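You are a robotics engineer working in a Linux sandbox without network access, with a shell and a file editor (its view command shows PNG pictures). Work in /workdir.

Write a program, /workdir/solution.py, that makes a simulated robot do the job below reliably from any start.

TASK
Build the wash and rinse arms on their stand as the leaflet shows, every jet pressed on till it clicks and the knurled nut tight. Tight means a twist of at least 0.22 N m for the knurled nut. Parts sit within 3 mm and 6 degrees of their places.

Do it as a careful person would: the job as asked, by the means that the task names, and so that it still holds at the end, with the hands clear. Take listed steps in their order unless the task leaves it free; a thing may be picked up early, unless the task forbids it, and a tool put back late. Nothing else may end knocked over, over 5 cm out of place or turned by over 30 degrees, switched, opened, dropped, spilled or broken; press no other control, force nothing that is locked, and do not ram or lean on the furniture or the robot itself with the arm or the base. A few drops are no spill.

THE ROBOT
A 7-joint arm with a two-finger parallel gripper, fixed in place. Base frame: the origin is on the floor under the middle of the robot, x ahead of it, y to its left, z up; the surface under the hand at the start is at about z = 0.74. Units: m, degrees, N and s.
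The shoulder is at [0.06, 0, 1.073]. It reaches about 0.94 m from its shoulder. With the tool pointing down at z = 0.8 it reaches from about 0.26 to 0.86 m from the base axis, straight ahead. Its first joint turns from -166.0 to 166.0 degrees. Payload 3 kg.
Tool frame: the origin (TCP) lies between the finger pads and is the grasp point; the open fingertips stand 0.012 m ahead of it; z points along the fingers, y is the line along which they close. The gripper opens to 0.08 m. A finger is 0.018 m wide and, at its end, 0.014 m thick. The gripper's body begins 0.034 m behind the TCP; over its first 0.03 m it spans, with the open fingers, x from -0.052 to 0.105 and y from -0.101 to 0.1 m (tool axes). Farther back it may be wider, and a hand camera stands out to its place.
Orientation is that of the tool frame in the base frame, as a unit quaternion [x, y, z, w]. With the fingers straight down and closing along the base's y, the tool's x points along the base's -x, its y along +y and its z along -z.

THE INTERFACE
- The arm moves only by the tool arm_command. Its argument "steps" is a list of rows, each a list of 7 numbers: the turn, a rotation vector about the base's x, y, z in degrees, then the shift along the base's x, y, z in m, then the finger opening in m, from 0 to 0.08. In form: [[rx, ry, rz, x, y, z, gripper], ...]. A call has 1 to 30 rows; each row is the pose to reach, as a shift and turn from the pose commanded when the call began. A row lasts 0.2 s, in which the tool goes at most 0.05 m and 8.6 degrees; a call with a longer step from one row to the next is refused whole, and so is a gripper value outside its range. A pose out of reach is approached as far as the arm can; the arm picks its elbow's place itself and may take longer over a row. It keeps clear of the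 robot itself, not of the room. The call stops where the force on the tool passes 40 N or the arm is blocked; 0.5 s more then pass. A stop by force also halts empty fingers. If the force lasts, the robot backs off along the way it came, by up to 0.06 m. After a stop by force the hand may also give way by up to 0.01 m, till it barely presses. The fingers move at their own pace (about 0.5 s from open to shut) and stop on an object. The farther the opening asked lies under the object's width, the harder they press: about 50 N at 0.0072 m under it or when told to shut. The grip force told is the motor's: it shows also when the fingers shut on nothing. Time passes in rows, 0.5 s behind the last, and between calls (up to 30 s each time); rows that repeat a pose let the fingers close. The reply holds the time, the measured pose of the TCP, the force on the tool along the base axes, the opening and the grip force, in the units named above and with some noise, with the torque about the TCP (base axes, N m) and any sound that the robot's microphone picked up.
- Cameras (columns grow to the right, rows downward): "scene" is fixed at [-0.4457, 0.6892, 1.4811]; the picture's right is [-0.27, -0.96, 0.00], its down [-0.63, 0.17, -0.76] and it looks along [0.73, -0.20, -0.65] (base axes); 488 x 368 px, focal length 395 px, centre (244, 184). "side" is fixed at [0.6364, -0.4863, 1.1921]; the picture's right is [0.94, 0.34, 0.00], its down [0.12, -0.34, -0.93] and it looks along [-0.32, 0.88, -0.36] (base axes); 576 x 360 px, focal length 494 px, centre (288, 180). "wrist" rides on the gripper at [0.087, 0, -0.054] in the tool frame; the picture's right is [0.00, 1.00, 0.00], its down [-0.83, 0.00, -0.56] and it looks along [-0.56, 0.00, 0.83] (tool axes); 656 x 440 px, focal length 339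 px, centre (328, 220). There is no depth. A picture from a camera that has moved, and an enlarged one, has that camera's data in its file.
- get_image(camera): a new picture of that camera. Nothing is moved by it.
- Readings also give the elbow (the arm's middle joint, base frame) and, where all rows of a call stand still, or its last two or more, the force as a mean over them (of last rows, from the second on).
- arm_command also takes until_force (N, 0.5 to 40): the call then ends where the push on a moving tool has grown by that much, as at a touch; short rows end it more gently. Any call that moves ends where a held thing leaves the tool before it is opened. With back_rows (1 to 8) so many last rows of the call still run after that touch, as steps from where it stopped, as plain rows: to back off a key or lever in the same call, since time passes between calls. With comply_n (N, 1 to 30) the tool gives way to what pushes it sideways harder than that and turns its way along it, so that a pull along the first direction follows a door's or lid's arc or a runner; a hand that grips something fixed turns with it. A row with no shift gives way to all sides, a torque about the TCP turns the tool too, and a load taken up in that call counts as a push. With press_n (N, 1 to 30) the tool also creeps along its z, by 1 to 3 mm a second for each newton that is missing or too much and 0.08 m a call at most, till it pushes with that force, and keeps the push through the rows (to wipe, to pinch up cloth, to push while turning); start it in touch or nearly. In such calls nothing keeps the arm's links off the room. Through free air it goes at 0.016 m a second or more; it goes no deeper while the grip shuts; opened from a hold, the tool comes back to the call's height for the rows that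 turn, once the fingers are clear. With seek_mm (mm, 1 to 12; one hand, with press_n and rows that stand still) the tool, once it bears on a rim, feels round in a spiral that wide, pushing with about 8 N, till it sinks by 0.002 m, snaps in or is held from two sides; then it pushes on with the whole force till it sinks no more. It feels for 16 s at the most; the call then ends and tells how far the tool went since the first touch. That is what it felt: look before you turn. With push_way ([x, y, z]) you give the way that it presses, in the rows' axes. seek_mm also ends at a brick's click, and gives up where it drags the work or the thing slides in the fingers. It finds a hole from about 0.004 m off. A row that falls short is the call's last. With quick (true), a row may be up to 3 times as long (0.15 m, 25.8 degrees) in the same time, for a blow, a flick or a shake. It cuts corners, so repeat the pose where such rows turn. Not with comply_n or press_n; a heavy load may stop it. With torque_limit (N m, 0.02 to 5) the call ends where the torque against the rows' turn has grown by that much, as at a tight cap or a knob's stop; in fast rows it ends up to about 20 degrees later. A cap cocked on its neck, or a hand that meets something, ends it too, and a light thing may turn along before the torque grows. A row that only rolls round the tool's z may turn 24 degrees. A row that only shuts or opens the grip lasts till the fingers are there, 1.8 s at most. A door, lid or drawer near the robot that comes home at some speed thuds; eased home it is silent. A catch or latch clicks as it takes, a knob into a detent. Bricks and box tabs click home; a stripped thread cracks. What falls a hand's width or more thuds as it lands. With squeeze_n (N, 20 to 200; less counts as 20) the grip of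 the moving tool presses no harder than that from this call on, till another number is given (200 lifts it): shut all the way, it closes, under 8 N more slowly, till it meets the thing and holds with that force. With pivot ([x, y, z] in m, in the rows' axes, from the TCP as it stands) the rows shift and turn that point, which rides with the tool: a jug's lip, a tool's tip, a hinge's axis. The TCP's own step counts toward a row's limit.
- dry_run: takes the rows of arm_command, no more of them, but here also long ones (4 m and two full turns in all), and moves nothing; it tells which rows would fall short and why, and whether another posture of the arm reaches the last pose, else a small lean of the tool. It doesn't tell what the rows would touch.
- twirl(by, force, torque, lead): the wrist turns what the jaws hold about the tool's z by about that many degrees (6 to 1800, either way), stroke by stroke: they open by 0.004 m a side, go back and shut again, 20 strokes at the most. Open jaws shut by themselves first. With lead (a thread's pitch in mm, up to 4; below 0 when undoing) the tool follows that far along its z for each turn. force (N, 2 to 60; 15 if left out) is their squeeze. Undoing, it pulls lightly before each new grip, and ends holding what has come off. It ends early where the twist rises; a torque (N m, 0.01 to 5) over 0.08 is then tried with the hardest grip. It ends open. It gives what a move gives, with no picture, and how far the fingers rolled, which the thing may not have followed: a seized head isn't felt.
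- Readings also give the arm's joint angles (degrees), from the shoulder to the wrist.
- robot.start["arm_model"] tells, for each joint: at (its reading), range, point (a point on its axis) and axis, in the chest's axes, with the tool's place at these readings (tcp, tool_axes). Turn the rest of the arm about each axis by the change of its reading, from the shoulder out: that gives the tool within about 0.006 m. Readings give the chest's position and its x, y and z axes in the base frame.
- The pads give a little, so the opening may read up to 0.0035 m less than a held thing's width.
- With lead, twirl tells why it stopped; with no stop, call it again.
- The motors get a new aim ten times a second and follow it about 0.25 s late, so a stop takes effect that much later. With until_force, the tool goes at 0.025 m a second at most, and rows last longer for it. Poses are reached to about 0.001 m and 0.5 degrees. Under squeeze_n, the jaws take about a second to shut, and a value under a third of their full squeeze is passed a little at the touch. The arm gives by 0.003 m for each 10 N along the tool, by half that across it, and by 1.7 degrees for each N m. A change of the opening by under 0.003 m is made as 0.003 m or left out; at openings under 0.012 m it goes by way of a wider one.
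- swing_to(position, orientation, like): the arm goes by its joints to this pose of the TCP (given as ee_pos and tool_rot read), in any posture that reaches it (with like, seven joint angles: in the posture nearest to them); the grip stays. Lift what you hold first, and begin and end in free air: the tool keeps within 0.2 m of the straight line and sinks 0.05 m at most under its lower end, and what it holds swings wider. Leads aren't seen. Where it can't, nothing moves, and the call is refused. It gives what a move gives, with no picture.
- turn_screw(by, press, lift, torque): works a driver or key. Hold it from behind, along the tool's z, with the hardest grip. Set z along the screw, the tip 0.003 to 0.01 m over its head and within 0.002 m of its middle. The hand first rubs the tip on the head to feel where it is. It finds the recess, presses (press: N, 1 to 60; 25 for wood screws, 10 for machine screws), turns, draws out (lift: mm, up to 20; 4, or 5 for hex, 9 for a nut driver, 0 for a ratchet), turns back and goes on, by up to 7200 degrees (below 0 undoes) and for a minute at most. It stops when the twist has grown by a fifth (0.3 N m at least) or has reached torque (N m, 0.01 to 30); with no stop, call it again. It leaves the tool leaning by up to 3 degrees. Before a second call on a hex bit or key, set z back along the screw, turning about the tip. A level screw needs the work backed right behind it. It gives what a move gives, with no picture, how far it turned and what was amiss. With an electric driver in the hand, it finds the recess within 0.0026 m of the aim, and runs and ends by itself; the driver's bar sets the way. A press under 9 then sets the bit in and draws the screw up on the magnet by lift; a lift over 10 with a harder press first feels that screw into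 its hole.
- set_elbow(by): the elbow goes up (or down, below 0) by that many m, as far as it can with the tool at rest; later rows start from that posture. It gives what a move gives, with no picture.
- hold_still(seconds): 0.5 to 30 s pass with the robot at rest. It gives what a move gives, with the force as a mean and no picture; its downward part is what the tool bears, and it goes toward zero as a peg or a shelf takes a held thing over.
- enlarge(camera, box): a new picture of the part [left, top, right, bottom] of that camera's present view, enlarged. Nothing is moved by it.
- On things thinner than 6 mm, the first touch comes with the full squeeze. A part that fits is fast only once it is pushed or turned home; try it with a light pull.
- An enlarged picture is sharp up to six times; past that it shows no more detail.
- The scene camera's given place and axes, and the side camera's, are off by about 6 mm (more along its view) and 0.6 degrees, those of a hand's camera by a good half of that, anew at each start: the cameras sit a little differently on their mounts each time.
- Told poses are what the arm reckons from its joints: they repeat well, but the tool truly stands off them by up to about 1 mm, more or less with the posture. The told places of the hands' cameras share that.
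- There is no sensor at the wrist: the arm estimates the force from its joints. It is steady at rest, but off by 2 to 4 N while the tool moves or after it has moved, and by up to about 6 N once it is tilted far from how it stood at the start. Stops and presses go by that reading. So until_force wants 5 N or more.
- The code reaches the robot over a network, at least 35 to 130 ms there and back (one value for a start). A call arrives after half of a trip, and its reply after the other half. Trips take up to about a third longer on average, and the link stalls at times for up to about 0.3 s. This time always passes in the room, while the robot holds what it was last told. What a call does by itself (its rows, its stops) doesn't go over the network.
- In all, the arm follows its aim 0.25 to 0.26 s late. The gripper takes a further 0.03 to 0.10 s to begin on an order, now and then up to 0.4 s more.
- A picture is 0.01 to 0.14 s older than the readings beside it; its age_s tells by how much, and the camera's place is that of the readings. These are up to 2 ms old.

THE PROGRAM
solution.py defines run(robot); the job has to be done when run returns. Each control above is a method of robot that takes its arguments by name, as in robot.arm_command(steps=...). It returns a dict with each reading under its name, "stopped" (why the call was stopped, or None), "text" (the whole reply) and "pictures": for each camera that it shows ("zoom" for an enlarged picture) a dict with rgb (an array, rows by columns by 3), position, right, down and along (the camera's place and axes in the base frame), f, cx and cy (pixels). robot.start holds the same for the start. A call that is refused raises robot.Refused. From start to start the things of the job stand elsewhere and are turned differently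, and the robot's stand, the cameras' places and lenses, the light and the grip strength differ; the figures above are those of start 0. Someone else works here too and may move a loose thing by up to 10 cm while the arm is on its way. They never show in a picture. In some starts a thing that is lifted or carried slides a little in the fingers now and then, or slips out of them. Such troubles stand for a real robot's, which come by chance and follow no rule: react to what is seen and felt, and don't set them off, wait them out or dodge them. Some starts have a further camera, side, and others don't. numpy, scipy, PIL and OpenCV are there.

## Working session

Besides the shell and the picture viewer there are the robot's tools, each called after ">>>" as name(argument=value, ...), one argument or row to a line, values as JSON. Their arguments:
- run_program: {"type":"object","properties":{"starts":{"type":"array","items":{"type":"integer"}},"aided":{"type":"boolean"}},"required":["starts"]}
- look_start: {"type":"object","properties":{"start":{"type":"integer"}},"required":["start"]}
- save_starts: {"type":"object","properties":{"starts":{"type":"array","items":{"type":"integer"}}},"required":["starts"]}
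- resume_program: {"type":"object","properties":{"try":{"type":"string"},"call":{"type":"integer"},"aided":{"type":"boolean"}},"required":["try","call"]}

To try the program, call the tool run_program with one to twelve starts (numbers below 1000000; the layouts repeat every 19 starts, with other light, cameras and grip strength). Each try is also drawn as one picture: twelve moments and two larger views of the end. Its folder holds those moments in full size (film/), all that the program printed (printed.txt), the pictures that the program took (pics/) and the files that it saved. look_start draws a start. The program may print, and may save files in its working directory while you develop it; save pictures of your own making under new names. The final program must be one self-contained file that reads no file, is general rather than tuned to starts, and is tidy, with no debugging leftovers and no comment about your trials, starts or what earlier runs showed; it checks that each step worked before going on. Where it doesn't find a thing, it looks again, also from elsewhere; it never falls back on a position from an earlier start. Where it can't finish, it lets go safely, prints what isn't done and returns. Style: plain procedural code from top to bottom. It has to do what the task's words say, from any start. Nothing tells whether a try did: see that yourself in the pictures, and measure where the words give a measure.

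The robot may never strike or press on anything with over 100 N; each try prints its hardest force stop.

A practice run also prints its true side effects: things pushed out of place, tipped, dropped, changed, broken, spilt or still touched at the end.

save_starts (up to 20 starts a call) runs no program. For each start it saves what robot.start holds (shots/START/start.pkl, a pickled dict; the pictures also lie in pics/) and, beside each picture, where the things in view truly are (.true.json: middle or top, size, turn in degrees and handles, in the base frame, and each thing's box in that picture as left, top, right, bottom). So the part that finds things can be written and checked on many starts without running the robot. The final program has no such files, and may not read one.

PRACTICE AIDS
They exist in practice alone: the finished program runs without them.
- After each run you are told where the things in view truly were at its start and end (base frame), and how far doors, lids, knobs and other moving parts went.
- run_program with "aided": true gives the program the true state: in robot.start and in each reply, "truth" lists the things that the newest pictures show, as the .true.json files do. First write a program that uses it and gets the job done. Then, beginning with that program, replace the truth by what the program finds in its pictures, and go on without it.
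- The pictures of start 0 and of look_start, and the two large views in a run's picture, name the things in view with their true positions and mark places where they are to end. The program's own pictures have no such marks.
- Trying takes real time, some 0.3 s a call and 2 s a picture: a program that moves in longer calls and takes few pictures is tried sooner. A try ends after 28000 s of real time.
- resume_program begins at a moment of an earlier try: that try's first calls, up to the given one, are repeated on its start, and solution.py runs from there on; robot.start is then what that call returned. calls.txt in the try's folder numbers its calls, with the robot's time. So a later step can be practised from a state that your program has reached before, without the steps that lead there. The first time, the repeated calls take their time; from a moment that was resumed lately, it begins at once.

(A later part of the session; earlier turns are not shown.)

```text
truly, at the start (base frame, m): spray arm stand middle [0.249, 0.548, 0.792], turned 0.0 degrees; thrust washer middle [-0.013, 0.636, 0.758], turned 4.0 degrees; long wash arm middle [-0.126, 0.503, 0.76], turned 94.0 degrees; spacer bush middle [0.429, 0.669, 0.755], turned 10.0 degrees; short rinse arm middle [0.628, 0.534, 0.758], turned -179.0 degrees; thrust washer middle [0.48, 0.65, 0.758], turned 0.0 degrees; black wash jet middle [-0.025, 0.428, 0.757], turned 7.0 degrees; black wash jet middle [0.01, 0.353, 0.757], turned 133.0 degrees; black wash jet middle [0.066, 0.356, 0.749], turned -87.0 degrees; black wash jet middle [-0.077, 0.474, 0.757], turned -61.0 degrees; black wash jet middle [0.035, 0.48, 0.757], turned 30.0 degrees; black wash jet middle [-0.021, 0.533, 0.757], turned -47.0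 degrees; red drive jet middle [-0.016, 0.771, 0.749], turned 8.0 degrees; red drive jet middle [0.024, 0.742, 0.749], turned -77.0 degrees; blue rinse jet middle [0.66, 0.6, 0.748], turned -21.0 degrees; blue rinse jet middle [0.453, 0.377, 0.756], turned 149.0 degrees
truly, at the end (base frame, m): spray arm stand middle [0.249, 0.548, 0.792], turned 0.0 degrees; thrust washer middle [-0.013, 0.636, 0.758], turned 4.0 degrees; long wash arm middle [-0.126, 0.503, 0.76], turned 94.0 degrees; spacer bush middle [0.429, 0.669, 0.755], turned 10.0 degrees; short rinse arm middle [0.628, 0.534, 0.758], turned -179.0 degrees; thrust washer middle [0.48, 0.65, 0.758], turned 0.0 degrees; black wash jet middle [-0.025, 0.428, 0.757], turned 7.0 degrees; black wash jet middle [0.01, 0.353, 0.757], turned 133.0 degrees; black wash jet middle [0.066, 0.356, 0.749], turned -87.0 degrees; black wash jet middle [-0.077, 0.474, 0.757], turned -61.0 degrees; black wash jet middle [0.035, 0.48, 0.757], turned 30.0 degrees; black wash jet middle [-0.021, 0.533, 0.757], turned -47.0 degrees; red drive jet middle [-0.016, 0.771, 0.749], turned 8.0 degrees; red drive jet middle [0.024, 0.742, 0.749], turned -77.0 degrees; blue rinse jet middle [0.66, 0.6, 0.748], turned -21.0 degrees; blue rinse jet middle [0.453, 0.377, 0.756], turned 149.0 degrees
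[(0.93, array([255., 555., 740.]), 0), (0.68, array([255., 540., 740.]), 0), (0.42, array([240., 550., 740.]), 0)]
[ 7.06133652e+01 -2.89188187e+00  2.61781545e-04  1.17587597e+02
 -1.12994580e-02  7.73037595e+01 -4.03894578e-02]
[74.0, -2.8, -3.4, 117.4, -0.1, 77.5, 0.1]
survey [87.0, -4.0, 20.4, 123.4, 7.1, 66.8, 36.8] [108.  -4.   0. 123.   6.  67.  38.] [-0.6 -0.1 -0.2 -0.1  0.1  0.1]
survey [81.4, -3.8, 15.1, 123.3, -4.5, 66.7, -38.9] [ 97.  -4.  -0. 123.  -6.  67. -38.] [ 0.3 -0.   0.  -0.2  0.1  0. ]
survey [68.0, -0.6, 8.6, 119.5, 5.6, 67.5, 37.9] [ 76.  -1.   0. 120.   6.  67.  38.] [ 0.   0.1  0.4 -0.3 -0.  -0. ]
survey [61.2, -0.5, 4.8, 119.4, -5.7, 67.5, -37.6] [ 66.  -1.  -0. 120.  -6.  67. -38.] [-0.6  0.2  0.4 -0.2 -0.2 -0.1]
survey [55.4, 29.6, -4.4, 77.1, 7.1, 79.9, 36.6] [52. 29.  0. 77.  5. 80. 38.] [-0.4 -0.1 -0.3 -0.2  0.1  0.1]
survey [45.0, 29.7, -1.2, 76.9, -4.3, 79.7, -38.4] [ 44.  30.  -0.  77.  -5.  80. -38.] [ 0.1 -0.2  0.1  0.1  0.3  0.2]
stand [40.3, 27.2, 22.7, 104.8, -1.8, 54.8, -118.5] [  60.   25.    0.  105.   10.   55. -126.] [-0.4  0.3 -0.2 -0.1 -0.   0. ]
stand [60.7, 17.5, 10.3, 116.5, -14.3, 52.7, -45.7] [ 71.  17.  -0. 116. -10.  52. -48.] [-0.2 -0.3 -0.2  0.3 -0.2  0.2]
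stand [61.6, 6.7, 9.0, 131.4, -1.3, 42.2, 0.9] [ 71.   7.   0. 132.  -0.  42.  -0.] [ 0.1  0.1 -0.1 -0.2  0.3 -0. ]
stand [64.3, 17.3, 6.8, 116.6, 7.6, 52.3, 50.3] [ 70.  17.   0. 117.  10.  52.  48.] [-0.4 -0.1  0.3 -0.1 -0.2 -0.1]
stand no free way for the hand

start 6: the program ran to its end; ended at 46 s after 37 calls; force stops 0; side effects: none; picture: runs/012_start6/film.png
truly, at the start (base frame, m): spray arm stand middle [0.605, 0.152, 0.792], turned -92.0 degrees; thrust washer middle [0.75, 0.38, 0.758], turned -90.0 degrees; long wash arm middle [0.625, 0.502, 0.76], turned 0.0 degrees; spacer bush middle [0.685, -0.06, 0.759], turned -66.0 degrees; short rinse arm middle [0.609, -0.195, 0.758], turned -4.0 degrees; thrust washer middle [0.742, -0.082, 0.758], turned -94.0 degrees; black wash jet middle [0.714, 0.317, 0.749], turned -179.0 degrees; black wash jet middle [0.605, 0.345, 0.757], turned -151.0 degrees; black wash jet middle [0.428, 0.354, 0.749], turned 113.0 degrees; black wash jet middle [0.619, 0.552, 0.749], turned 135.0 degrees; black wash jet middle [0.53, 0.376, 0.757], turned 73.0 degrees; black wash jet middle [0.506, 0.33, 0.749], turned 106.0 degrees; red drive jet middle [0.682, 0.608, 0.749], turned -6.0 degrees; red drive jet middle [0.84, 0.376, 0.749], turned -5.0 degrees; blue rinse jet middle [0.581, -0.019, 0.749], turned 119.0 degrees; blue rinse jet middle [0.575, -0.123, 0.756], turned -76.0 degrees
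truly, at the end (base frame, m): spray arm stand middle [0.605, 0.152, 0.792], turned -92.0 degrees; thrust washer middle [0.75, 0.38, 0.758], turned -90.0 degrees; long wash arm middle [0.625, 0.502, 0.76], turned 0.0 degrees; spacer bush middle [0.685, -0.06, 0.759], turned -66.0 degrees; short rinse arm middle [0.609, -0.195, 0.758], turned -4.0 degrees; thrust washer middle [0.742, -0.082, 0.758], turned -94.0 degrees; black wash jet middle [0.714, 0.317, 0.749], turned -179.0 degrees; black wash jet middle [0.605, 0.345, 0.757], turned -151.0 degrees; black wash jet middle [0.428, 0.354, 0.749], turned 113.0 degrees; black wash jet middle [0.619, 0.552, 0.749], turned 135.0 degrees; black wash jet middle [0.53, 0.376, 0.757], turned 73.0 degrees; black wash jet middle [0.506, 0.33, 0.749], turned 106.0 degrees; red drive jet middle [0.682, 0.608, 0.749], turned -6.0 degrees; red drive jet middle [0.84, 0.376, 0.749], turned -5.0 degrees; blue rinse jet middle [0.581, -0.019, 0.749], turned 119.0 degrees; blue rinse jet middle [0.575, -0.123, 0.756], turned -76.0 degrees
[(0.94, array([595., 165., 740.]), 88), (0.91, array([605., 145., 740.]), 88), (0.88, array([605., 165., 740.]), 88)]
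[ 1.68788105e+01 -8.35985225e+00 -1.61709151e-03  1.23316268e+02
 -5.02593435e-02  7.70431776e+01 -2.32107672e-01]
[16.7, -8.5, 0.1, 123.3, 0.0, 77.2, -0.1]
survey [33.4, 23.5, 13.8, 87.0, -0.2, 76.1, 40.9] [45. 23.  0. 87.  5. 76. 38.] [ 0.5  0.2 -0.   0.2 -0.1 -0. ]
survey [21.6, 24.5, 17.9, 85.9, -12.4, 77.3, -33.7] [ 36.  24.  -0.  86.  -5.  77. -38.] [ 0.9 -0.3 -0.3  0.1 -0.   0.1]
survey [13.9, -6.3, 8.1, 125.7, 6.5, 66.7, 37.6] [ 22.  -6.   0. 126.   6.  67.  38.] [-0.2 -0.1  0.2 -0.2 -0.1 -0.2]
survey [10.5, -5.7, -0.1, 125.1, -5.6, 66.7, -38.7] [ 11.  -6.  -0. 125.  -6.  67. -38.] [ 0.1 -0.7 -0.2  0.2  0.1 -0.1]
survey [-3.0, -8.4, -6.8, 128.1, 4.6, 66.3, 39.2] [-10.  -8.   0. 128.   6.  66.  38.] [ 0.7  0.   0.5 -0.  -0.1 -0. ]
survey [-5.4, -8.2, -16.2, 127.5, -8.1, 66.7, -36.9] [-22.  -8.  -0. 128.  -6.  66. -39.] [ 0.2 -0.   0.4  0.2 -0.1  0.1]
stand [5.9, 21.4, 0.6, 110.6, 10.7, 53.8, -127.5] [   6.   21.    0.  111.   11.   54. -127.] [0.  0.2 0.1 0.1 0.2 0.1]
stand [23.9, 12.8, -7.4, 122.7, -8.4, 50.6, -49.7] [ 17.  13.  -0. 123. -11.  51. -48.] [-0.1  0.4  0.4  0.1 -0.  -0.1]
stand [25.6, 1.6, -8.6, 137.6, 0.3, 40.8, -0.4] [ 17.   2.  -0. 138.   0.  41.  -0.] [ 0.4  0.3  0.5 -0.  -0.   0.1]
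stand [30.1, 12.6, -13.0, 123.2, 14.4, 51.0, 45.5] [ 17.  12.   0. 123.  11.  51.  48.] [ 0.2 -0.4  0.4  0.2 -0.1 -0.2]
stand no free way for the hand

start 7: the program ran to its end; ended at 45 s after 37 calls; force stops 0; side effects: none; picture: runs/012_start7/film.png
truly, at the start (base frame, m): spray arm stand middle [0.516, -0.375, 0.792], turned -135.0 degrees; thrust washer middle [0.764, -0.297, 0.758], turned -135.0 degrees; long wash arm middle [0.762, -0.122, 0.76], turned -45.0 degrees; spacer bush middle [0.557, -0.561, 0.751], turned -63.0 degrees; short rinse arm middle [0.158, -0.587, 0.757], turned -69.0 degrees; thrust washer middle [0.438, -0.622, 0.758], turned -135.0 degrees; black wash jet middle [0.779, -0.07, 0.749], turned -18.0 degrees; black wash jet middle [0.603, -0.108, 0.757], turned 159.0 degrees; black wash jet middle [0.629, -0.262, 0.749], turned 87.0 degrees; black wash jet middle [0.637, -0.091, 0.757], turned -35.0 degrees; black wash jet middle [0.585, -0.19, 0.749], turned -155.0 degrees; black wash jet middle [0.543, -0.171, 0.749], turned -170.0 degrees; red drive jet middle [0.865, -0.355, 0.749], turned -139.0 degrees; red drive jet middle [0.828, -0.281, 0.757], turned 48.0 degrees; blue rinse jet middle [0.277, -0.374, 0.748], turned 44.0 degrees; blue rinse jet middle [0.28, -0.514, 0.756], turned -166.0 degrees
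truly, at the end (base frame, m): spray arm stand middle [0.516, -0.375, 0.792], turned -135.0 degrees; thrust washer middle [0.764, -0.297, 0.758], turned -135.0 degrees; long wash arm middle [0.762, -0.122, 0.76], turned -45.0 degrees; spacer bush middle [0.557, -0.561, 0.751], turned -63.0 degrees; short rinse arm middle [0.158, -0.587, 0.757], turned -69.0 degrees; thrust washer middle [0.438, -0.622, 0.758], turned -135.0 degrees; black wash jet middle [0.779, -0.07, 0.749], turned -18.0 degrees; black wash jet middle [0.603, -0.108, 0.757], turned 159.0 degrees; black wash jet middle [0.629, -0.262, 0.749], turned 87.0 degrees; black wash jet middle [0.637, -0.091, 0.757], turned -35.0 degrees; black wash jet middle [0.585, -0.19, 0.749], turned -155.0 degrees; black wash jet middle [0.543, -0.171, 0.749], turned -170.0 degrees; red drive jet middle [0.865, -0.355, 0.749], turned -139.0 degrees; red drive jet middle [0.828, -0.281, 0.757], turned 48.0 degrees; blue rinse jet middle [0.277, -0.374, 0.748], turned 44.0 degrees; blue rinse jet middle [0.28, -0.514, 0.756], turned -166.0 degrees
[(0.92, array([ 480., -375.,  740.]), 44), (0.9, array([ 530., -350.,  740.]), 44), (0.9, array([ 505., -370.,  740.]), 44)]
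[-4.18462431e+01 -7.13930308e+00  1.09690187e-04  1.22512477e+02
 -2.03115169e-02  7.66236461e+01 -8.71024340e-02]
[-43.0, -7.1, 1.2, 122.5, -0.1, 76.6, -0.3]
survey [-24.3, 13.1, 16.0, 102.4, 1.7, 71.1, 39.8] [-10.  13.   0. 103.   5.  71.  38.] [ 0.   0.1 -0.7 -0.   0.2  0.2]
survey [-33.0, 13.3, 15.6, 102.1, -8.9, 71.6, -35.1] [-19.  13.  -0. 102.  -5.  71. -38.] [ 0.5 -0.1 -0.2  0.1  0.1 -0.1]
survey [-39.7, -4.8, 3.2, 124.7, 5.8, 66.2, 37.6] [-37.  -5.   0. 125.   6.  66.  38.] [-0.5 -0.3 -0.4 -0.2 -0.1  0.1]
survey [-42.1, -4.6, -5.3, 124.3, -6.0, 66.4, -37.6] [-47.  -5.  -0. 124.  -6.  66. -38.] [ 0.1  0.2  0.3 -0.  -0.1 -0.2]
survey [-50.5, 6.1, -16.8, 111.5, 7.3, 69.3, 36.0] [-67.   6.   0. 112.   5.  69.  38.] [-0.5 -0.4 -0.3  0.2 -0.   0.3]
survey [-57.4, 6.1, -19.9, 111.7, -3.2, 68.6, -39.5] [-76.   6.  -0. 112.  -5.  69. -38.] [-0.1  0.3  0.1 -0.  -0.1  0.1]
stand [-56.5, 21.6, 4.9, 110.9, 8.4, 53.0, -125.6] [ -52.   21.    0.  111.   11.   53. -127.] [ 0.3  0.5 -0.4 -0.1  0.1  0.1]
stand [-37.5, 13.8, -4.6, 121.8, -9.3, 50.5, -49.0] [-41.  14.  -0. 122. -10.  51. -48.] [-0.2 -0.2 -0.4  0.   0.   0. ]
stand [-34.4, 3.0, -7.4, 136.4, 0.5, 40.8, -0.2] [-42.   3.   0. 136.  -0.  41.  -0.] [-0.4  0.5 -0.4  0.1  0.2 -0.2]
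stand [-32.3, 13.8, -9.6, 121.9, 13.4, 51.1, 46.0] [-42.  14.   0. 122.  10.  51.  48.] [ 0.4  0.3  0.2 -0.2  0.   0.1]
stand no free way for the hand

start 8: the program ran to its end; ended at 45 s after 37 calls; force stops 0; side effects: none; picture: runs/012_start8/film.png
truly, at the start (base frame, m): spray arm stand middle [0.651, 0.143, 0.792], turned -86.0 degrees; thrust washer middle [0.75, 0.38, 0.758], turned -90.0 degrees; long wash arm middle [0.625, 0.502, 0.76], turned 0.0 degrees; spacer bush middle [0.67, -0.106, 0.759], turned 45.0 degrees; short rinse arm middle [0.62, -0.196, 0.758], turned 3.0 degrees; thrust washer middle [0.739, -0.069, 0.758], turned -87.0 degrees; black wash jet middle [0.462, 0.44, 0.757], turned 22.0 degrees; black wash jet middle [0.646, 0.427, 0.757], turned 38.0 degrees; black wash jet middle [0.687, 0.315, 0.749], turned -114.0 degrees; black wash jet middle [0.466, 0.345, 0.757], turned 43.0 degrees; black wash jet middle [0.526, 0.554, 0.749], turned 76.0 degrees; black wash jet middle [0.533, 0.353, 0.757], turned 160.0 degrees; red drive jet middle [0.75, 0.555, 0.749], turned -98.0 degrees; red drive jet middle [0.723, 0.425, 0.757], turned -52.0 degrees; blue rinse jet middle [0.449, -0.008, 0.748], turned -89.0 degrees; blue rinse jet middle [0.447, -0.077, 0.756], turned 144.0 degrees
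truly, at the end (base frame, m): spray arm stand middle [0.651, 0.143, 0.792], turned -86.0 degrees; thrust washer middle [0.75, 0.38, 0.758], turned -90.0 degrees; long wash arm middle [0.625, 0.502, 0.76], turned 0.0 degrees; spacer bush middle [0.67, -0.106, 0.759], turned 45.0 degrees; short rinse arm middle [0.62, -0.196, 0.758], turned 3.0 degrees; thrust washer middle [0.739, -0.069, 0.758], turned -87.0 degrees; black wash jet middle [0.462, 0.44, 0.757], turned 22.0 degrees; black wash jet middle [0.646, 0.427, 0.757], turned 38.0 degrees; black wash jet middle [0.687, 0.315, 0.749], turned -114.0 degrees; black wash jet middle [0.466, 0.345, 0.757], turned 43.0 degrees; black wash jet middle [0.526, 0.554, 0.749], turned 76.0 degrees; black wash jet middle [0.533, 0.353, 0.757], turned 160.0 degrees; red drive jet middle [0.75, 0.555, 0.749], turned -98.0 degrees; red drive jet middle [0.723, 0.425, 0.757], turned -52.0 degrees; blue rinse jet middle [0.449, -0.008, 0.748], turned -89.0 degrees; blue rinse jet middle [0.447, -0.077, 0.756], turned 144.0 degrees
[(0.9, array([645., 130., 740.]), 92), (0.85, array([635., 155., 740.]), 92), (0.45, array([635., 165., 740.]), 172)]
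[ 1.24616410e+01 -1.39502931e+00 -1.90900160e-04  1.15765742e+02
 -1.17791962e-02  7.76355431e+01 -7.04957182e-02]
[17.0, -1.4, -4.5, 115.8, -0.2, 77.6, -0.1]
survey [31.0, 23.9, 12.7, 86.8, 0.4, 75.9, 40.7] [41. 23.  0. 87.  5. 76. 38.] [-0.   0.4 -0.3  0.3  0.2 -0.1]
survey [19.3, 24.5, 16.8, 86.1, -12.0, 77.2, -33.8] [ 33.  24.  -0.  86.  -5.  76. -38.] [ 0.3  0.  -0.1 -0.   0.1  0. ]
survey [12.3, 1.0, 5.3, 117.6, 5.3, 67.5, 37.9] [ 17.   1.   0. 118.   6.  68.  38.] [ 0.5  0.1 -0.1 -0.1 -0.   0.1]
survey [6.2, 1.2, 0.7, 117.4, -5.9, 67.7, -37.7] [  7.   1.  -0. 117.  -6.  68. -38.] [ 0.1  0.1  0.  -0.3  0.  -0. ]
survey [-2.5, 5.5, -9.9, 112.0, 6.4, 69.1, 37.0] [-12.   5.   0. 112.   5.  69.  38.] [-0.1  0.1 -0.1  0.1  0.3  0.1]
survey [-10.2, 5.7, -12.4, 111.8, -4.2, 69.0, -38.8] [-22.   5.  -0. 112.  -5.  69. -38.] [-0.  -0.2  0.2  0.2  0.3 -0.1]
stand [-5.8, 27.5, 9.3, 101.9, 5.6, 56.0, -123.2] [   2.   27.    0.  102.   10.   57. -126.] [-0.5  0.1 -0.   0.2 -0.1 -0. ]
stand [14.1, 18.8, -1.9, 114.1, -9.7, 53.2, -49.1] [ 13.  19.  -0. 114. -10.  53. -49.] [-0.2 -0.1  0.  -0.2 -0.   0.1]
stand [17.2, 7.9, -4.7, 129.6, 0.8, 42.6, -0.6] [ 12.   8.   0. 130.   0.  42.  -0.] [ 0.4  0.  -0.2 -0.1  0.1 -0. ]
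stand [19.4, 18.7, -7.0, 114.4, 13.1, 53.4, 46.9] [ 12.  19.   0. 114.  10.  53.  49.] [-0.6  0.2 -0.2  0.1 -0.1 -0.2]
stand no free way for the hand

start 9: the program ran to its end; ended at 43 s after 37 calls; force stops 0; side effects: none; picture: runs/012_start9/film.png
truly, at the start (base frame, m): spray arm stand middle [0.354, 0.42, 0.792], turned -47.0 degrees; thrust washer middle [0.262, 0.658, 0.758], turned -45.0 degrees; long wash arm middle [0.087, 0.656, 0.76], turned 45.0 degrees; spacer bush middle [0.504, 0.342, 0.752], turned 40.0 degrees; short rinse arm middle [0.691, 0.216, 0.758], turned 144.0 degrees; thrust washer middle [0.587, 0.332, 0.758], turned -45.0 degrees; black wash jet middle [0.058, 0.43, 0.749], turned -147.0 degrees; black wash jet middle [0.047, 0.539, 0.757], turned -29.0 degrees; black wash jet middle [0.081, 0.555, 0.757], turned -45.0 degrees; black wash jet middle [0.004, 0.453, 0.749], turned -137.0 degrees; black wash jet middle [0.141, 0.617, 0.757], turned 60.0 degrees; black wash jet middle [0.096, 0.594, 0.757], turned -82.0 degrees; red drive jet middle [0.316, 0.747, 0.749], turned 125.0 degrees; red drive jet middle [0.226, 0.612, 0.757], turned 120.0 degrees; blue rinse jet middle [0.571, 0.202, 0.756], turned -95.0 degrees; blue rinse jet middle [0.411, 0.23, 0.748], turned 133.0 degrees
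truly, at the end (base frame, m): spray arm stand middle [0.354, 0.42, 0.792], turned -47.0 degrees; thrust washer middle [0.262, 0.658, 0.758], turned -45.0 degrees; long wash arm middle [0.087, 0.656, 0.76], turned 45.0 degrees; spacer bush middle [0.504, 0.342, 0.752], turned 40.0 degrees; short rinse arm middle [0.691, 0.216, 0.758], turned 144.0 degrees; thrust washer middle [0.587, 0.332, 0.758], turned -45.0 degrees; black wash jet middle [0.058, 0.43, 0.749], turned -147.0 degrees; black wash jet middle [0.047, 0.539, 0.757], turned -29.0 degrees; black wash jet middle [0.081, 0.555, 0.757], turned -45.0 degrees; black wash jet middle [0.004, 0.453, 0.749], turned -137.0 degrees; black wash jet middle [0.141, 0.617, 0.757], turned 60.0 degrees; black wash jet middle [0.096, 0.594, 0.757], turned -82.0 degrees; red drive jet middle [0.316, 0.747, 0.749], turned 125.0 degrees; red drive jet middle [0.226, 0.612, 0.757], turned 120.0 degrees; blue rinse jet middle [0.571, 0.202, 0.756], turned -95.0 degrees; blue rinse jet middle [0.411, 0.23, 0.748], turned 133.0 degrees
[(0.91, array([355., 420., 740.]), 132), (0.81, array([345., 415., 740.]), 132), (0.37, array([360., 415., 740.]), 136)]
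[ 5.50832857e+01 -1.62581671e+01 -6.52677203e-05  1.31935332e+02
  3.58032947e-02  7.63278771e+01  1.59383854e-01]
[53.2, -16.5, 1.9, 132.3, 0.4, 75.9, -0.3]
survey [67.0, 12.0, 21.3, 104.3, 1.1, 70.5, 40.8] [ 87.  11.   0. 104.   5.  71.  38.] [-0.3  0.   0.1 -0.1  0.1  0. ]
survey [56.2, 11.8, 22.7, 104.4, -10.0, 71.4, -34.4] [ 77.  11.  -0. 105.  -5.  71. -38.] [-0.5 -0.2  0.6 -0.1 -0.   0.1]
survey [49.5, -13.6, 10.9, 133.7, 8.3, 66.1, 36.9] [ 61. -13.   0. 134.   6.  66.  39.] [ 0.2  0.2  0.7 -0.1 -0.1 -0.1]
survey [48.1, -13.8, 0.0, 134.3, -5.6, 65.5, -38.8] [ 48. -14.  -0. 134.  -6.  66. -39.] [-0.1 -0.6 -0.3  0.2  0.1 -0. ]
survey [30.7, -8.9, -4.0, 129.1, 5.2, 65.9, 38.9] [ 26.  -9.   0. 129.   6.  66.  38.] [-0.5  0.  -0.1  0.   0.1  0. ]
survey [27.7, -9.2, -12.7, 129.2, -7.7, 66.4, -36.8] [ 15.  -9.  -0. 129.  -6.  66. -38.] [-0.2 -0.   0.3  0.1  0.2  0.1]
stand [45.7, 14.3, -2.3, 121.9, 12.1, 49.9, -129.8] [  43.   14.    0.  122.   11.   50. -129.] [-0.3 -0.3 -0.5  0.1  0.2  0.1]
stand [58.8, 5.9, -4.3, 132.9, -10.8, 47.3, -47.7] [ 55.   6.  -0. 133. -11.  48. -47.] [ 0.  -0.6 -0.3  0.1 -0.1  0. ]
stand [57.6, -5.0, -2.6, 146.3, -0.7, 38.7, 0.7] [ 55.  -5.  -0. 146.  -0.  39.   0.] [ 0.6 -0.2 -0.1 -0.2 -0.2  0. ]
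stand [56.5, 6.3, -1.0, 132.3, 11.1, 47.6, 47.7] [ 55.   6.   0. 132.  11.  48.  48.] [ 0.5  0.2  0.1 -0.  -0.2 -0.1]
stand no free way for the hand

start 12: the program ran to its end; ended at 45 s after 37 calls; force stops 0; side effects: none; picture: runs/012_start12/film.png
truly, at the start (base frame, m): spray arm stand middle [0.244, 0.512, 0.792], turned -2.0 degrees; thrust washer middle [0.037, 0.643, 0.758], turned -2.0 degrees; long wash arm middle [-0.089, 0.523, 0.76], turned 88.0 degrees; spacer bush middle [0.513, 0.717, 0.752], turned -173.0 degrees; short rinse arm middle [0.607, 0.518, 0.758], turned 88.0 degrees; thrust washer middle [0.491, 0.648, 0.758], turned -2.0 degrees; black wash jet middle [-0.152, 0.457, 0.749], turned 91.0 degrees; black wash jet middle [-0.05, 0.338, 0.749], turned 180.0 degrees; black wash jet middle [0.025, 0.509, 0.757], turned -9.0 degrees; black wash jet middle [-0.154, 0.511, 0.749], turned -72.0 degrees; black wash jet middle [-0.033, 0.413, 0.757], turned 18.0 degrees; black wash jet middle [0.02, 0.421, 0.757], turned -2.0 degrees; red drive jet middle [0.015, 0.81, 0.749], turned 102.0 degrees; red drive jet middle [-0.007, 0.633, 0.757], turned 114.0 degrees; blue rinse jet middle [0.576, 0.371, 0.756], turned -125.0 degrees; blue rinse jet middle [0.551, 0.502, 0.756], turned -32.0 degrees
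truly, at the end (base frame, m): spray arm stand middle [0.244, 0.512, 0.792], turned -2.0 degrees; thrust washer middle [0.037, 0.643, 0.758], turned -2.0 degrees; long wash arm middle [-0.089, 0.523, 0.76], turned 88.0 degrees; spacer bush middle [0.513, 0.717, 0.752], turned -173.0 degrees; short rinse arm middle [0.607, 0.518, 0.758], turned 88.0 degrees; thrust washer middle [0.491, 0.648, 0.758], turned -2.0 degrees; black wash jet middle [-0.152, 0.457, 0.749], turned 91.0 degrees; black wash jet middle [-0.05, 0.338, 0.749], turned 180.0 degrees; black wash jet middle [0.025, 0.509, 0.757], turned -9.0 degrees; black wash jet middle [-0.154, 0.511, 0.749], turned -72.0 degrees; black wash jet middle [-0.033, 0.413, 0.757], turned 18.0 degrees; black wash jet middle [0.02, 0.421, 0.757], turned -2.0 degrees; red drive jet middle [0.015, 0.81, 0.749], turned 102.0 degrees; red drive jet middle [-0.007, 0.633, 0.757], turned 114.0 degrees; blue rinse jet middle [0.576, 0.371, 0.756], turned -125.0 degrees; blue rinse jet middle [0.551, 0.502, 0.756], turned -32.0 degrees
[(0.91, array([245., 510., 740.]), 176), (0.91, array([250., 525., 740.]), 0), (0.45, array([930.,  45., 740.]), 140)]
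[ 7.00960199e+01 -1.07334842e+01  1.51355530e-04  1.26336555e+02
  5.21227590e-03  7.63988436e+01  3.43426127e-02]
[67.3, -10.8, 2.7, 126.3, 0.4, 76.5, -0.4]
survey [80.3, -8.3, 28.0, 127.3, 9.9, 66.3, 35.1] [109.  -7.   0. 127.   6.  66.  38.] [-0.5 -0.5 -0.3  0.2  0.2 -0.3]
survey [76.8, -7.6, 20.3, 127.2, -2.9, 66.0, -40.1] [ 98.  -7.  -0. 127.  -6.  66. -38.] [-0.3  0.1 -0.5 -0.2 -0.  -0.2]
survey [65.2, -8.4, 10.9, 128.4, 7.4, 66.1, 37.0] [ 76.  -8.   0. 128.   6.  66.  38.] [-0.4 -0.1 -0.   0.1  0.1 -0.1]
survey [61.5, -8.3, 3.1, 128.4, -5.1, 66.1, -38.5] [ 65.  -8.  -0. 128.  -6.  66. -38.] [ 0.   0.1  0.2 -0.   0.1 -0.1]
survey [57.4, 18.7, -9.2, 93.9, 8.2, 74.3, 35.6] [49. 18.  0. 94.  5. 74. 38.] [-0.1  0.2 -0.  -0.2  0.2  0.1]
survey [45.3, 18.4, -5.1, 94.3, -3.7, 73.6, -38.6] [ 41.  18.  -0.  94.  -5.  74. -38.] [ 0.3 -0.3  0.1 -0.1  0.1  0.1]
stand [46.9, 18.8, 13.1, 115.8, 5.7, 51.1, -124.3] [  59.   18.    0.  116.   11.   52. -128.] [ 0.3 -0.1  0.2  0.  -0.  -0.1]
stand [62.4, 10.6, 7.6, 126.2, -12.6, 49.8, -46.5] [ 70.  10.  -0. 126. -11.  49. -48.] [ 0.3 -0.1  0.2 -0.1 -0.   0.1]
stand [62.2, -0.3, 7.8, 140.4, 0.2, 39.8, -0.2] [ 70.  -0.   0. 140.  -0.  40.   0.] [ 0.4  0.1  0.2  0.   0.2 -0. ]
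stand [67.3, 10.6, 3.0, 126.3, 10.0, 49.3, 48.3] [ 70.  11.   0. 126.  11.  49.  48.] [ 0.1 -0.5 -0.5 -0.1 -0.1 -0.1]
stand no free way for the hand

start 14: the program ran to its end; ended at 45 s after 37 calls; force stops 0; side effects: none; picture: runs/012_start14/film.png
truly, at the start (base frame, m): spray arm stand middle [0.424, 0.426, 0.792], turned -45.0 degrees; thrust washer middle [0.332, 0.658, 0.758], turned -45.0 degrees; long wash arm middle [0.098, 0.665, 0.758], turned 45.0 degrees; spacer bush middle [0.73, 0.376, 0.751], turned 164.0 degrees; short rinse arm middle [0.747, 0.22, 0.758], turned -116.0 degrees; thrust washer middle [0.656, 0.337, 0.758], turned -47.0 degrees; black wash jet middle [0.063, 0.465, 0.749], turned 10.0 degrees; black wash jet middle [0.125, 0.602, 0.757], turned 9.0 degrees; black wash jet middle [0.134, 0.552, 0.757], turned -72.0 degrees; black wash jet middle [0.326, 0.598, 0.757], turned 0.0 degrees; black wash jet middle [0.215, 0.464, 0.749], turned 43.0 degrees; black wash jet middle [0.175, 0.541, 0.757], turned 46.0 degrees; red drive jet middle [0.266, 0.698, 0.757], turned 104.0 degrees; red drive jet middle [0.276, 0.601, 0.757], turned -45.0 degrees; blue rinse jet middle [0.556, 0.177, 0.756], turned -110.0 degrees; blue rinse jet middle [0.553, 0.05, 0.756], turned -9.0 degrees
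truly, at the end (base frame, m): spray arm stand middle [0.424, 0.426, 0.792], turned -45.0 degrees; thrust washer middle [0.332, 0.658, 0.758], turned -45.0 degrees; long wash arm middle [0.098, 0.665, 0.758], turned 45.0 degrees; spacer bush middle [0.73, 0.376, 0.751], turned 164.0 degrees; short rinse arm middle [0.747, 0.22, 0.758], turned -116.0 degrees; thrust washer middle [0.656, 0.337, 0.758], turned -47.0 degrees; black wash jet middle [0.063, 0.465, 0.749], turned 10.0 degrees; black wash jet middle [0.125, 0.602, 0.757], turned 9.0 degrees; black wash jet middle [0.134, 0.552, 0.757], turned -72.0 degrees; black wash jet middle [0.326, 0.598, 0.757], turned 0.0 degrees; black wash jet middle [0.215, 0.464, 0.749], turned 43.0 degrees; black wash jet middle [0.175, 0.541, 0.757], turned 46.0 degrees; red drive jet middle [0.266, 0.698, 0.757], turned 104.0 degrees; red drive jet middle [0.276, 0.601, 0.757], turned -45.0 degrees; blue rinse jet middle [0.556, 0.177, 0.756], turned -110.0 degrees; blue rinse jet middle [0.553, 0.05, 0.756], turned -9.0 degrees
[(0.92, array([400., 415., 740.]), 136), (0.91, array([425., 425., 740.]), 136), (0.86, array([435., 385., 740.]), 136)]
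[ 5.05657087e+01 -1.16816158e+01  4.57331321e-04  1.27367670e+02
 -1.94069622e-02  7.63076816e+01 -9.16790897e-02]
[47.1, -11.7, 3.4, 127.5, 0.5, 76.1, -0.6]
survey [62.0, 9.5, 23.2, 107.7, 1.7, 69.6, 40.0] [ 84.   9.   0. 108.   5.  70.  38.] [-0.3 -0.2 -0.3 -0.   0.2  0.1]
survey [52.1, 9.8, 23.7, 107.2, -9.3, 70.5, -35.0] [ 75.   9.  -0. 107.  -5.  70. -38.] [-0.1 -0.3  0.5 -0.   0.2  0.1]
survey [47.0, -9.3, 9.0, 129.4, 7.3, 66.1, 36.9] [ 56.  -9.   0. 129.   6.  66.  38.] [ 0.   0.4 -0.  -0.1  0.1  0.1]
survey [44.0, -9.0, 0.4, 129.3, -5.5, 65.8, -38.7] [ 45.  -9.  -0. 129.  -6.  66. -38.] [ 0.2 -0.3 -0.   0.1  0.2  0.1]
survey [30.9, 1.6, -6.4, 117.0, 5.9, 67.8, 37.2] [ 24.   1.   0. 117.   6.  68.  38.] [ 0.3 -0.1 -0.   0.1  0.2  0.2]
survey [23.9, 1.8, -9.7, 116.7, -5.0, 67.9, -38.2] [ 15.   2.  -0. 117.  -6.  68. -38.] [ 0.1  0.2  0.2  0.1  0.2 -0. ]
stand [35.0, 17.6, 5.3, 117.0, 9.0, 50.8, -126.5] [  40.   18.    0.  117.   11.   51. -128.] [-0.3  0.2 -0.4  0.  -0.1 -0.1]
stand [50.3, 9.9, 0.1, 127.3, -10.8, 49.2, -47.8] [ 51.  10.  -0. 127. -11.  49. -48.] [ 0.3  0.3  0.2  0.   0.1 -0. ]
stand [50.3, -1.1, 0.2, 141.5, 0.3, 39.7, -0.2] [ 51.  -1.   0. 141.   0.  40.  -0.] [ 0.1 -0.4 -0.   0.   0.3 -0.2]
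stand [50.3, 9.6, 0.5, 127.7, 11.0, 48.9, 47.5] [ 50.  10.   0. 128.  11.  49.  48.] [ 0.2  0.2  0.2  0.2  0.1 -0.1]
stand no free way for the hand

start 16: the program ran to its end; ended at 42 s after 37 calls; force stops 0; side effects: none; picture: runs/012_start16/film.png
truly, at the start (base frame, m): spray arm stand middle [0.469, 0.38, 0.792], turned -41.0 degrees; thrust washer middle [0.403, 0.658, 0.758], turned -45.0 degrees; long wash arm middle [0.228, 0.655, 0.76], turned 45.0 degrees; spacer bush middle [0.702, 0.225, 0.759], turned -158.0 degrees; short rinse arm middle [0.725, 0.154, 0.758], turned 45.0 degrees; thrust washer middle [0.727, 0.328, 0.758], turned -45.0 degrees; black wash jet middle [0.264, 0.566, 0.757], turned 75.0 degrees; black wash jet middle [0.25, 0.43, 0.749], turned -36.0 degrees; black wash jet middle [0.182, 0.526, 0.757], turned 6.0 degrees; black wash jet middle [0.375, 0.534, 0.749], turned 94.0 degrees; black wash jet middle [0.271, 0.622, 0.757], turned 129.0 degrees; black wash jet middle [0.343, 0.524, 0.749], turned 49.0 degrees; red drive jet middle [0.452, 0.721, 0.749], turned -73.0 degrees; red drive jet middle [0.38, 0.74, 0.757], turned -36.0 degrees; blue rinse jet middle [0.86, 0.171, 0.748], turned 98.0 degrees; blue rinse jet middle [0.528, 0.125, 0.756], turned 37.0 degrees
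truly, at the end (base frame, m): spray arm stand middle [0.469, 0.38, 0.792], turned -41.0 degrees; thrust washer middle [0.403, 0.658, 0.758], turned -45.0 degrees; long wash arm middle [0.228, 0.655, 0.76], turned 45.0 degrees; spacer bush middle [0.702, 0.225, 0.759], turned -158.0 degrees; short rinse arm middle [0.725, 0.154, 0.758], turned 45.0 degrees; thrust washer middle [0.727, 0.328, 0.758], turned -45.0 degrees; black wash jet middle [0.264, 0.566, 0.757], turned 75.0 degrees; black wash jet middle [0.25, 0.43, 0.749], turned -36.0 degrees; black wash jet middle [0.182, 0.526, 0.757], turned 6.0 degrees; black wash jet middle [0.375, 0.534, 0.749], turned 94.0 degrees; black wash jet middle [0.271, 0.622, 0.757], turned 129.0 degrees; black wash jet middle [0.343, 0.524, 0.749], turned 49.0 degrees; red drive jet middle [0.452, 0.721, 0.749], turned -73.0 degrees; red drive jet middle [0.38, 0.74, 0.757], turned -36.0 degrees; blue rinse jet middle [0.86, 0.171, 0.748], turned 98.0 degrees; blue rinse jet middle [0.528, 0.125, 0.756], turned 37.0 degrees
[(0.89, array([475., 375., 740.]), 140), (0.87, array([435., 390., 740.]), 140), (0.33, array([470., 385., 740.]), 136)]
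[ 4.22742963e+01 -8.07403100e+00  1.00141097e-03  1.23489752e+02
  3.65689612e-02  7.65725145e+01  1.63056880e-01]
[44.7, -8.2, -2.4, 123.5, -0.3, 76.7, 0.4]
survey [59.6, 2.2, 19.0, 116.4, 4.9, 67.8, 38.3] [ 78.   2.   0. 116.   6.  68.  38.] [-0.3 -0.1 -0.4 -0.1  0.1  0.2]
survey [52.1, 2.0, 15.8, 116.6, -6.0, 68.0, -37.5] [ 68.   2.  -0. 117.  -6.  68. -38.] [ 0.1 -0.1  0.  -0.2  0.2  0.1]
survey [40.2, -5.5, 7.8, 125.4, 6.6, 66.1, 37.5] [ 48.  -5.   0. 125.   6.  66.  38.] [ 0.1 -0.3 -0.4  0.2 -0.1 -0. ]
survey [36.0, -5.6, 0.9, 125.6, -5.8, 66.3, -37.9] [ 37.  -6.  -0. 126.  -6.  66. -38.] [-0.4  0.2 -0.1 -0.2 -0.1 -0.1]
survey [27.2, 15.0, -8.0, 99.3, 7.2, 72.2, 36.5] [20. 15.  0. 99.  5. 72. 38.] [ 0.1  0.2 -0.1 -0.1 -0.2 -0.1]
survey [16.2, 14.6, -5.9, 99.7, -3.7, 71.9, -38.7] [ 11.  15.  -0. 100.  -5.  72. -38.] [-0.  -0.3  0.3  0.1  0.   0.1]
stand [20.7, 21.2, 11.6, 112.1, 5.5, 52.2, -123.9] [  31.   21.    0.  112.   11.   53. -127.] [-0.1  0.2  0.1 -0.  -0.2  0. ]
stand [37.9, 12.8, 4.1, 123.2, -12.1, 50.5, -46.9] [ 42.  13.  -0. 123. -11.  50. -48.] [-0.2 -0.1 -0.1 -0.2 -0.1  0.1]
stand [38.9, 2.1, 3.4, 137.4, -0.5, 40.5, 0.6] [ 42.   2.  -0. 137.   0.  40.   0.] [ 0.2 -0.3  0.4 -0.2 -0.2 -0.2]
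stand [40.2, 13.2, 2.3, 122.6, 10.0, 50.3, 48.5] [ 42.  13.   0. 123.  11.  50.  48.] [-0.1  0.3 -0.3  0.   0.   0.1]
stand no free way for the hand

start 18: the program ran to its end; ended at 44 s after 37 calls; force stops 0; side effects: none; picture: runs/012_start18/film.png
truly, at the start (base frame, m): spray arm stand middle [0.499, 0.347, 0.792], turned -53.0 degrees; thrust washer middle [0.403, 0.587, 0.758], turned -45.0 degrees; long wash arm middle [0.228, 0.585, 0.76], turned 45.0 degrees; spacer bush middle [0.812, 0.265, 0.751], turned -158.0 degrees; short rinse arm middle [0.767, 0.052, 0.758], turned -117.0 degrees; thrust washer middle [0.733, 0.247, 0.758], turned -48.0 degrees; black wash jet middle [0.131, 0.559, 0.749], turned -66.0 degrees; black wash jet middle [0.164, 0.614, 0.749], turned -13.0 degrees; black wash jet middle [0.358, 0.488, 0.757], turned -36.0 degrees; black wash jet middle [0.28, 0.458, 0.757], turned -42.0 degrees; black wash jet middle [0.426, 0.509, 0.749], turned 168.0 degrees; black wash jet middle [0.163, 0.439, 0.757], turned -20.0 degrees; red drive jet middle [0.216, 0.704, 0.749], turned 8.0 degrees; red drive jet middle [0.361, 0.65, 0.757], turned -173.0 degrees; blue rinse jet middle [0.609, 0.085, 0.756], turned -9.0 degrees; blue rinse jet middle [0.571, -0.014, 0.756], turned -45.0 degrees
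truly, at the end (base frame, m): spray arm stand middle [0.499, 0.347, 0.792], turned -53.0 degrees; thrust washer middle [0.403, 0.587, 0.758], turned -45.0 degrees; long wash arm middle [0.228, 0.585, 0.76], turned 45.0 degrees; spacer bush middle [0.812, 0.265, 0.751], turned -158.0 degrees; short rinse arm middle [0.767, 0.052, 0.758], turned -117.0 degrees; thrust washer middle [0.733, 0.247, 0.758], turned -48.0 degrees; black wash jet middle [0.131, 0.559, 0.749], turned -66.0 degrees; black wash jet middle [0.164, 0.614, 0.749], turned -13.0 degrees; black wash jet middle [0.358, 0.488, 0.757], turned -36.0 degrees; black wash jet middle [0.28, 0.458, 0.757], turned -42.0 degrees; black wash jet middle [0.426, 0.509, 0.749], turned 168.0 degrees; black wash jet middle [0.163, 0.439, 0.757], turned -20.0 degrees; red drive jet middle [0.216, 0.704, 0.749], turned 8.0 degrees; red drive jet middle [0.361, 0.65, 0.757], turned -173.0 degrees; blue rinse jet middle [0.609, 0.085, 0.756], turned -9.0 degrees; blue rinse jet middle [0.571, -0.014, 0.756], turned -45.0 degrees
[(0.92, array([495., 340., 740.]), 128), (0.9, array([500., 325., 740.]), 128), (0.77, array([500., 345., 740.]), 128)]
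[ 3.81545521e+01 -9.26459865e+00  3.62507196e-04  1.24681698e+02
  2.48878155e-02  7.65892380e+01  1.38153124e-01]
[38.4, -9.1, -0.2, 124.5, 0.0, 76.8, 0.1]
survey [53.6, 8.0, 19.5, 109.2, 2.8, 69.5, 39.8] [ 72.   7.   0. 109.   5.  69.  38.] [-0.6 -0.3 -0.2 -0.2  0.2  0. ]
survey [44.3, 7.7, 18.9, 109.5, -8.1, 69.5, -35.8] [ 63.   7.  -0. 110.  -5.  69. -38.] [ 0.2  0.2 -0.3  0.  -0.1  0.1]
survey [33.6, -6.7, 9.9, 126.6, 7.1, 66.1, 37.1] [ 44.  -7.   0. 126.   6.  66.  38.] [ 0.2 -0.6 -0.2  0.2  0.   0.1]
survey [30.1, -6.8, 2.1, 126.7, -5.3, 66.2, -38.2] [ 33.  -7.  -0. 127.  -6.  66. -38.] [-0.2 -0.1  0.1 -0.   0.1 -0.1]
survey [19.8, 7.7, -6.3, 109.0, 6.3, 69.7, 37.3] [ 14.   7.   0. 109.   5.  69.  38.] [ 0.6  0.3  0.7 -0.1  0.   0. ]
survey [11.0, 7.3, -7.4, 109.6, -4.5, 69.5, -38.3] [  4.   7.  -0. 110.  -5.  69. -38.] [-0.4 -0.3  0.4  0.1  0.1 -0. ]
stand [19.3, 20.0, 8.5, 113.4, 7.4, 52.3, -125.6] [  27.   20.    0.  114.   11.   52. -128.] [ 0.4 -0.3  0.4  0.1  0.2  0.1]
stand [36.3, 11.6, 1.6, 124.8, -11.4, 49.7, -47.2] [ 38.  12.  -0. 125. -11.  50. -48.] [-0.1  0.4  0.2  0.  -0.3 -0.1]
stand [37.1, 1.0, 1.1, 138.7, 0.0, 40.4, 0.2] [ 38.   1.  -0. 139.  -0.  40.   0.] [-0.3  0.   0.3 -0.   0.1  0. ]
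stand [37.9, 12.1, 0.4, 124.0, 10.6, 50.3, 48.1] [ 38.  12.   0. 124.  11.  50.  48.] [ 0.1 -0.1 -0.1 -0.2  0.1  0. ]
stand no free way for the hand
```

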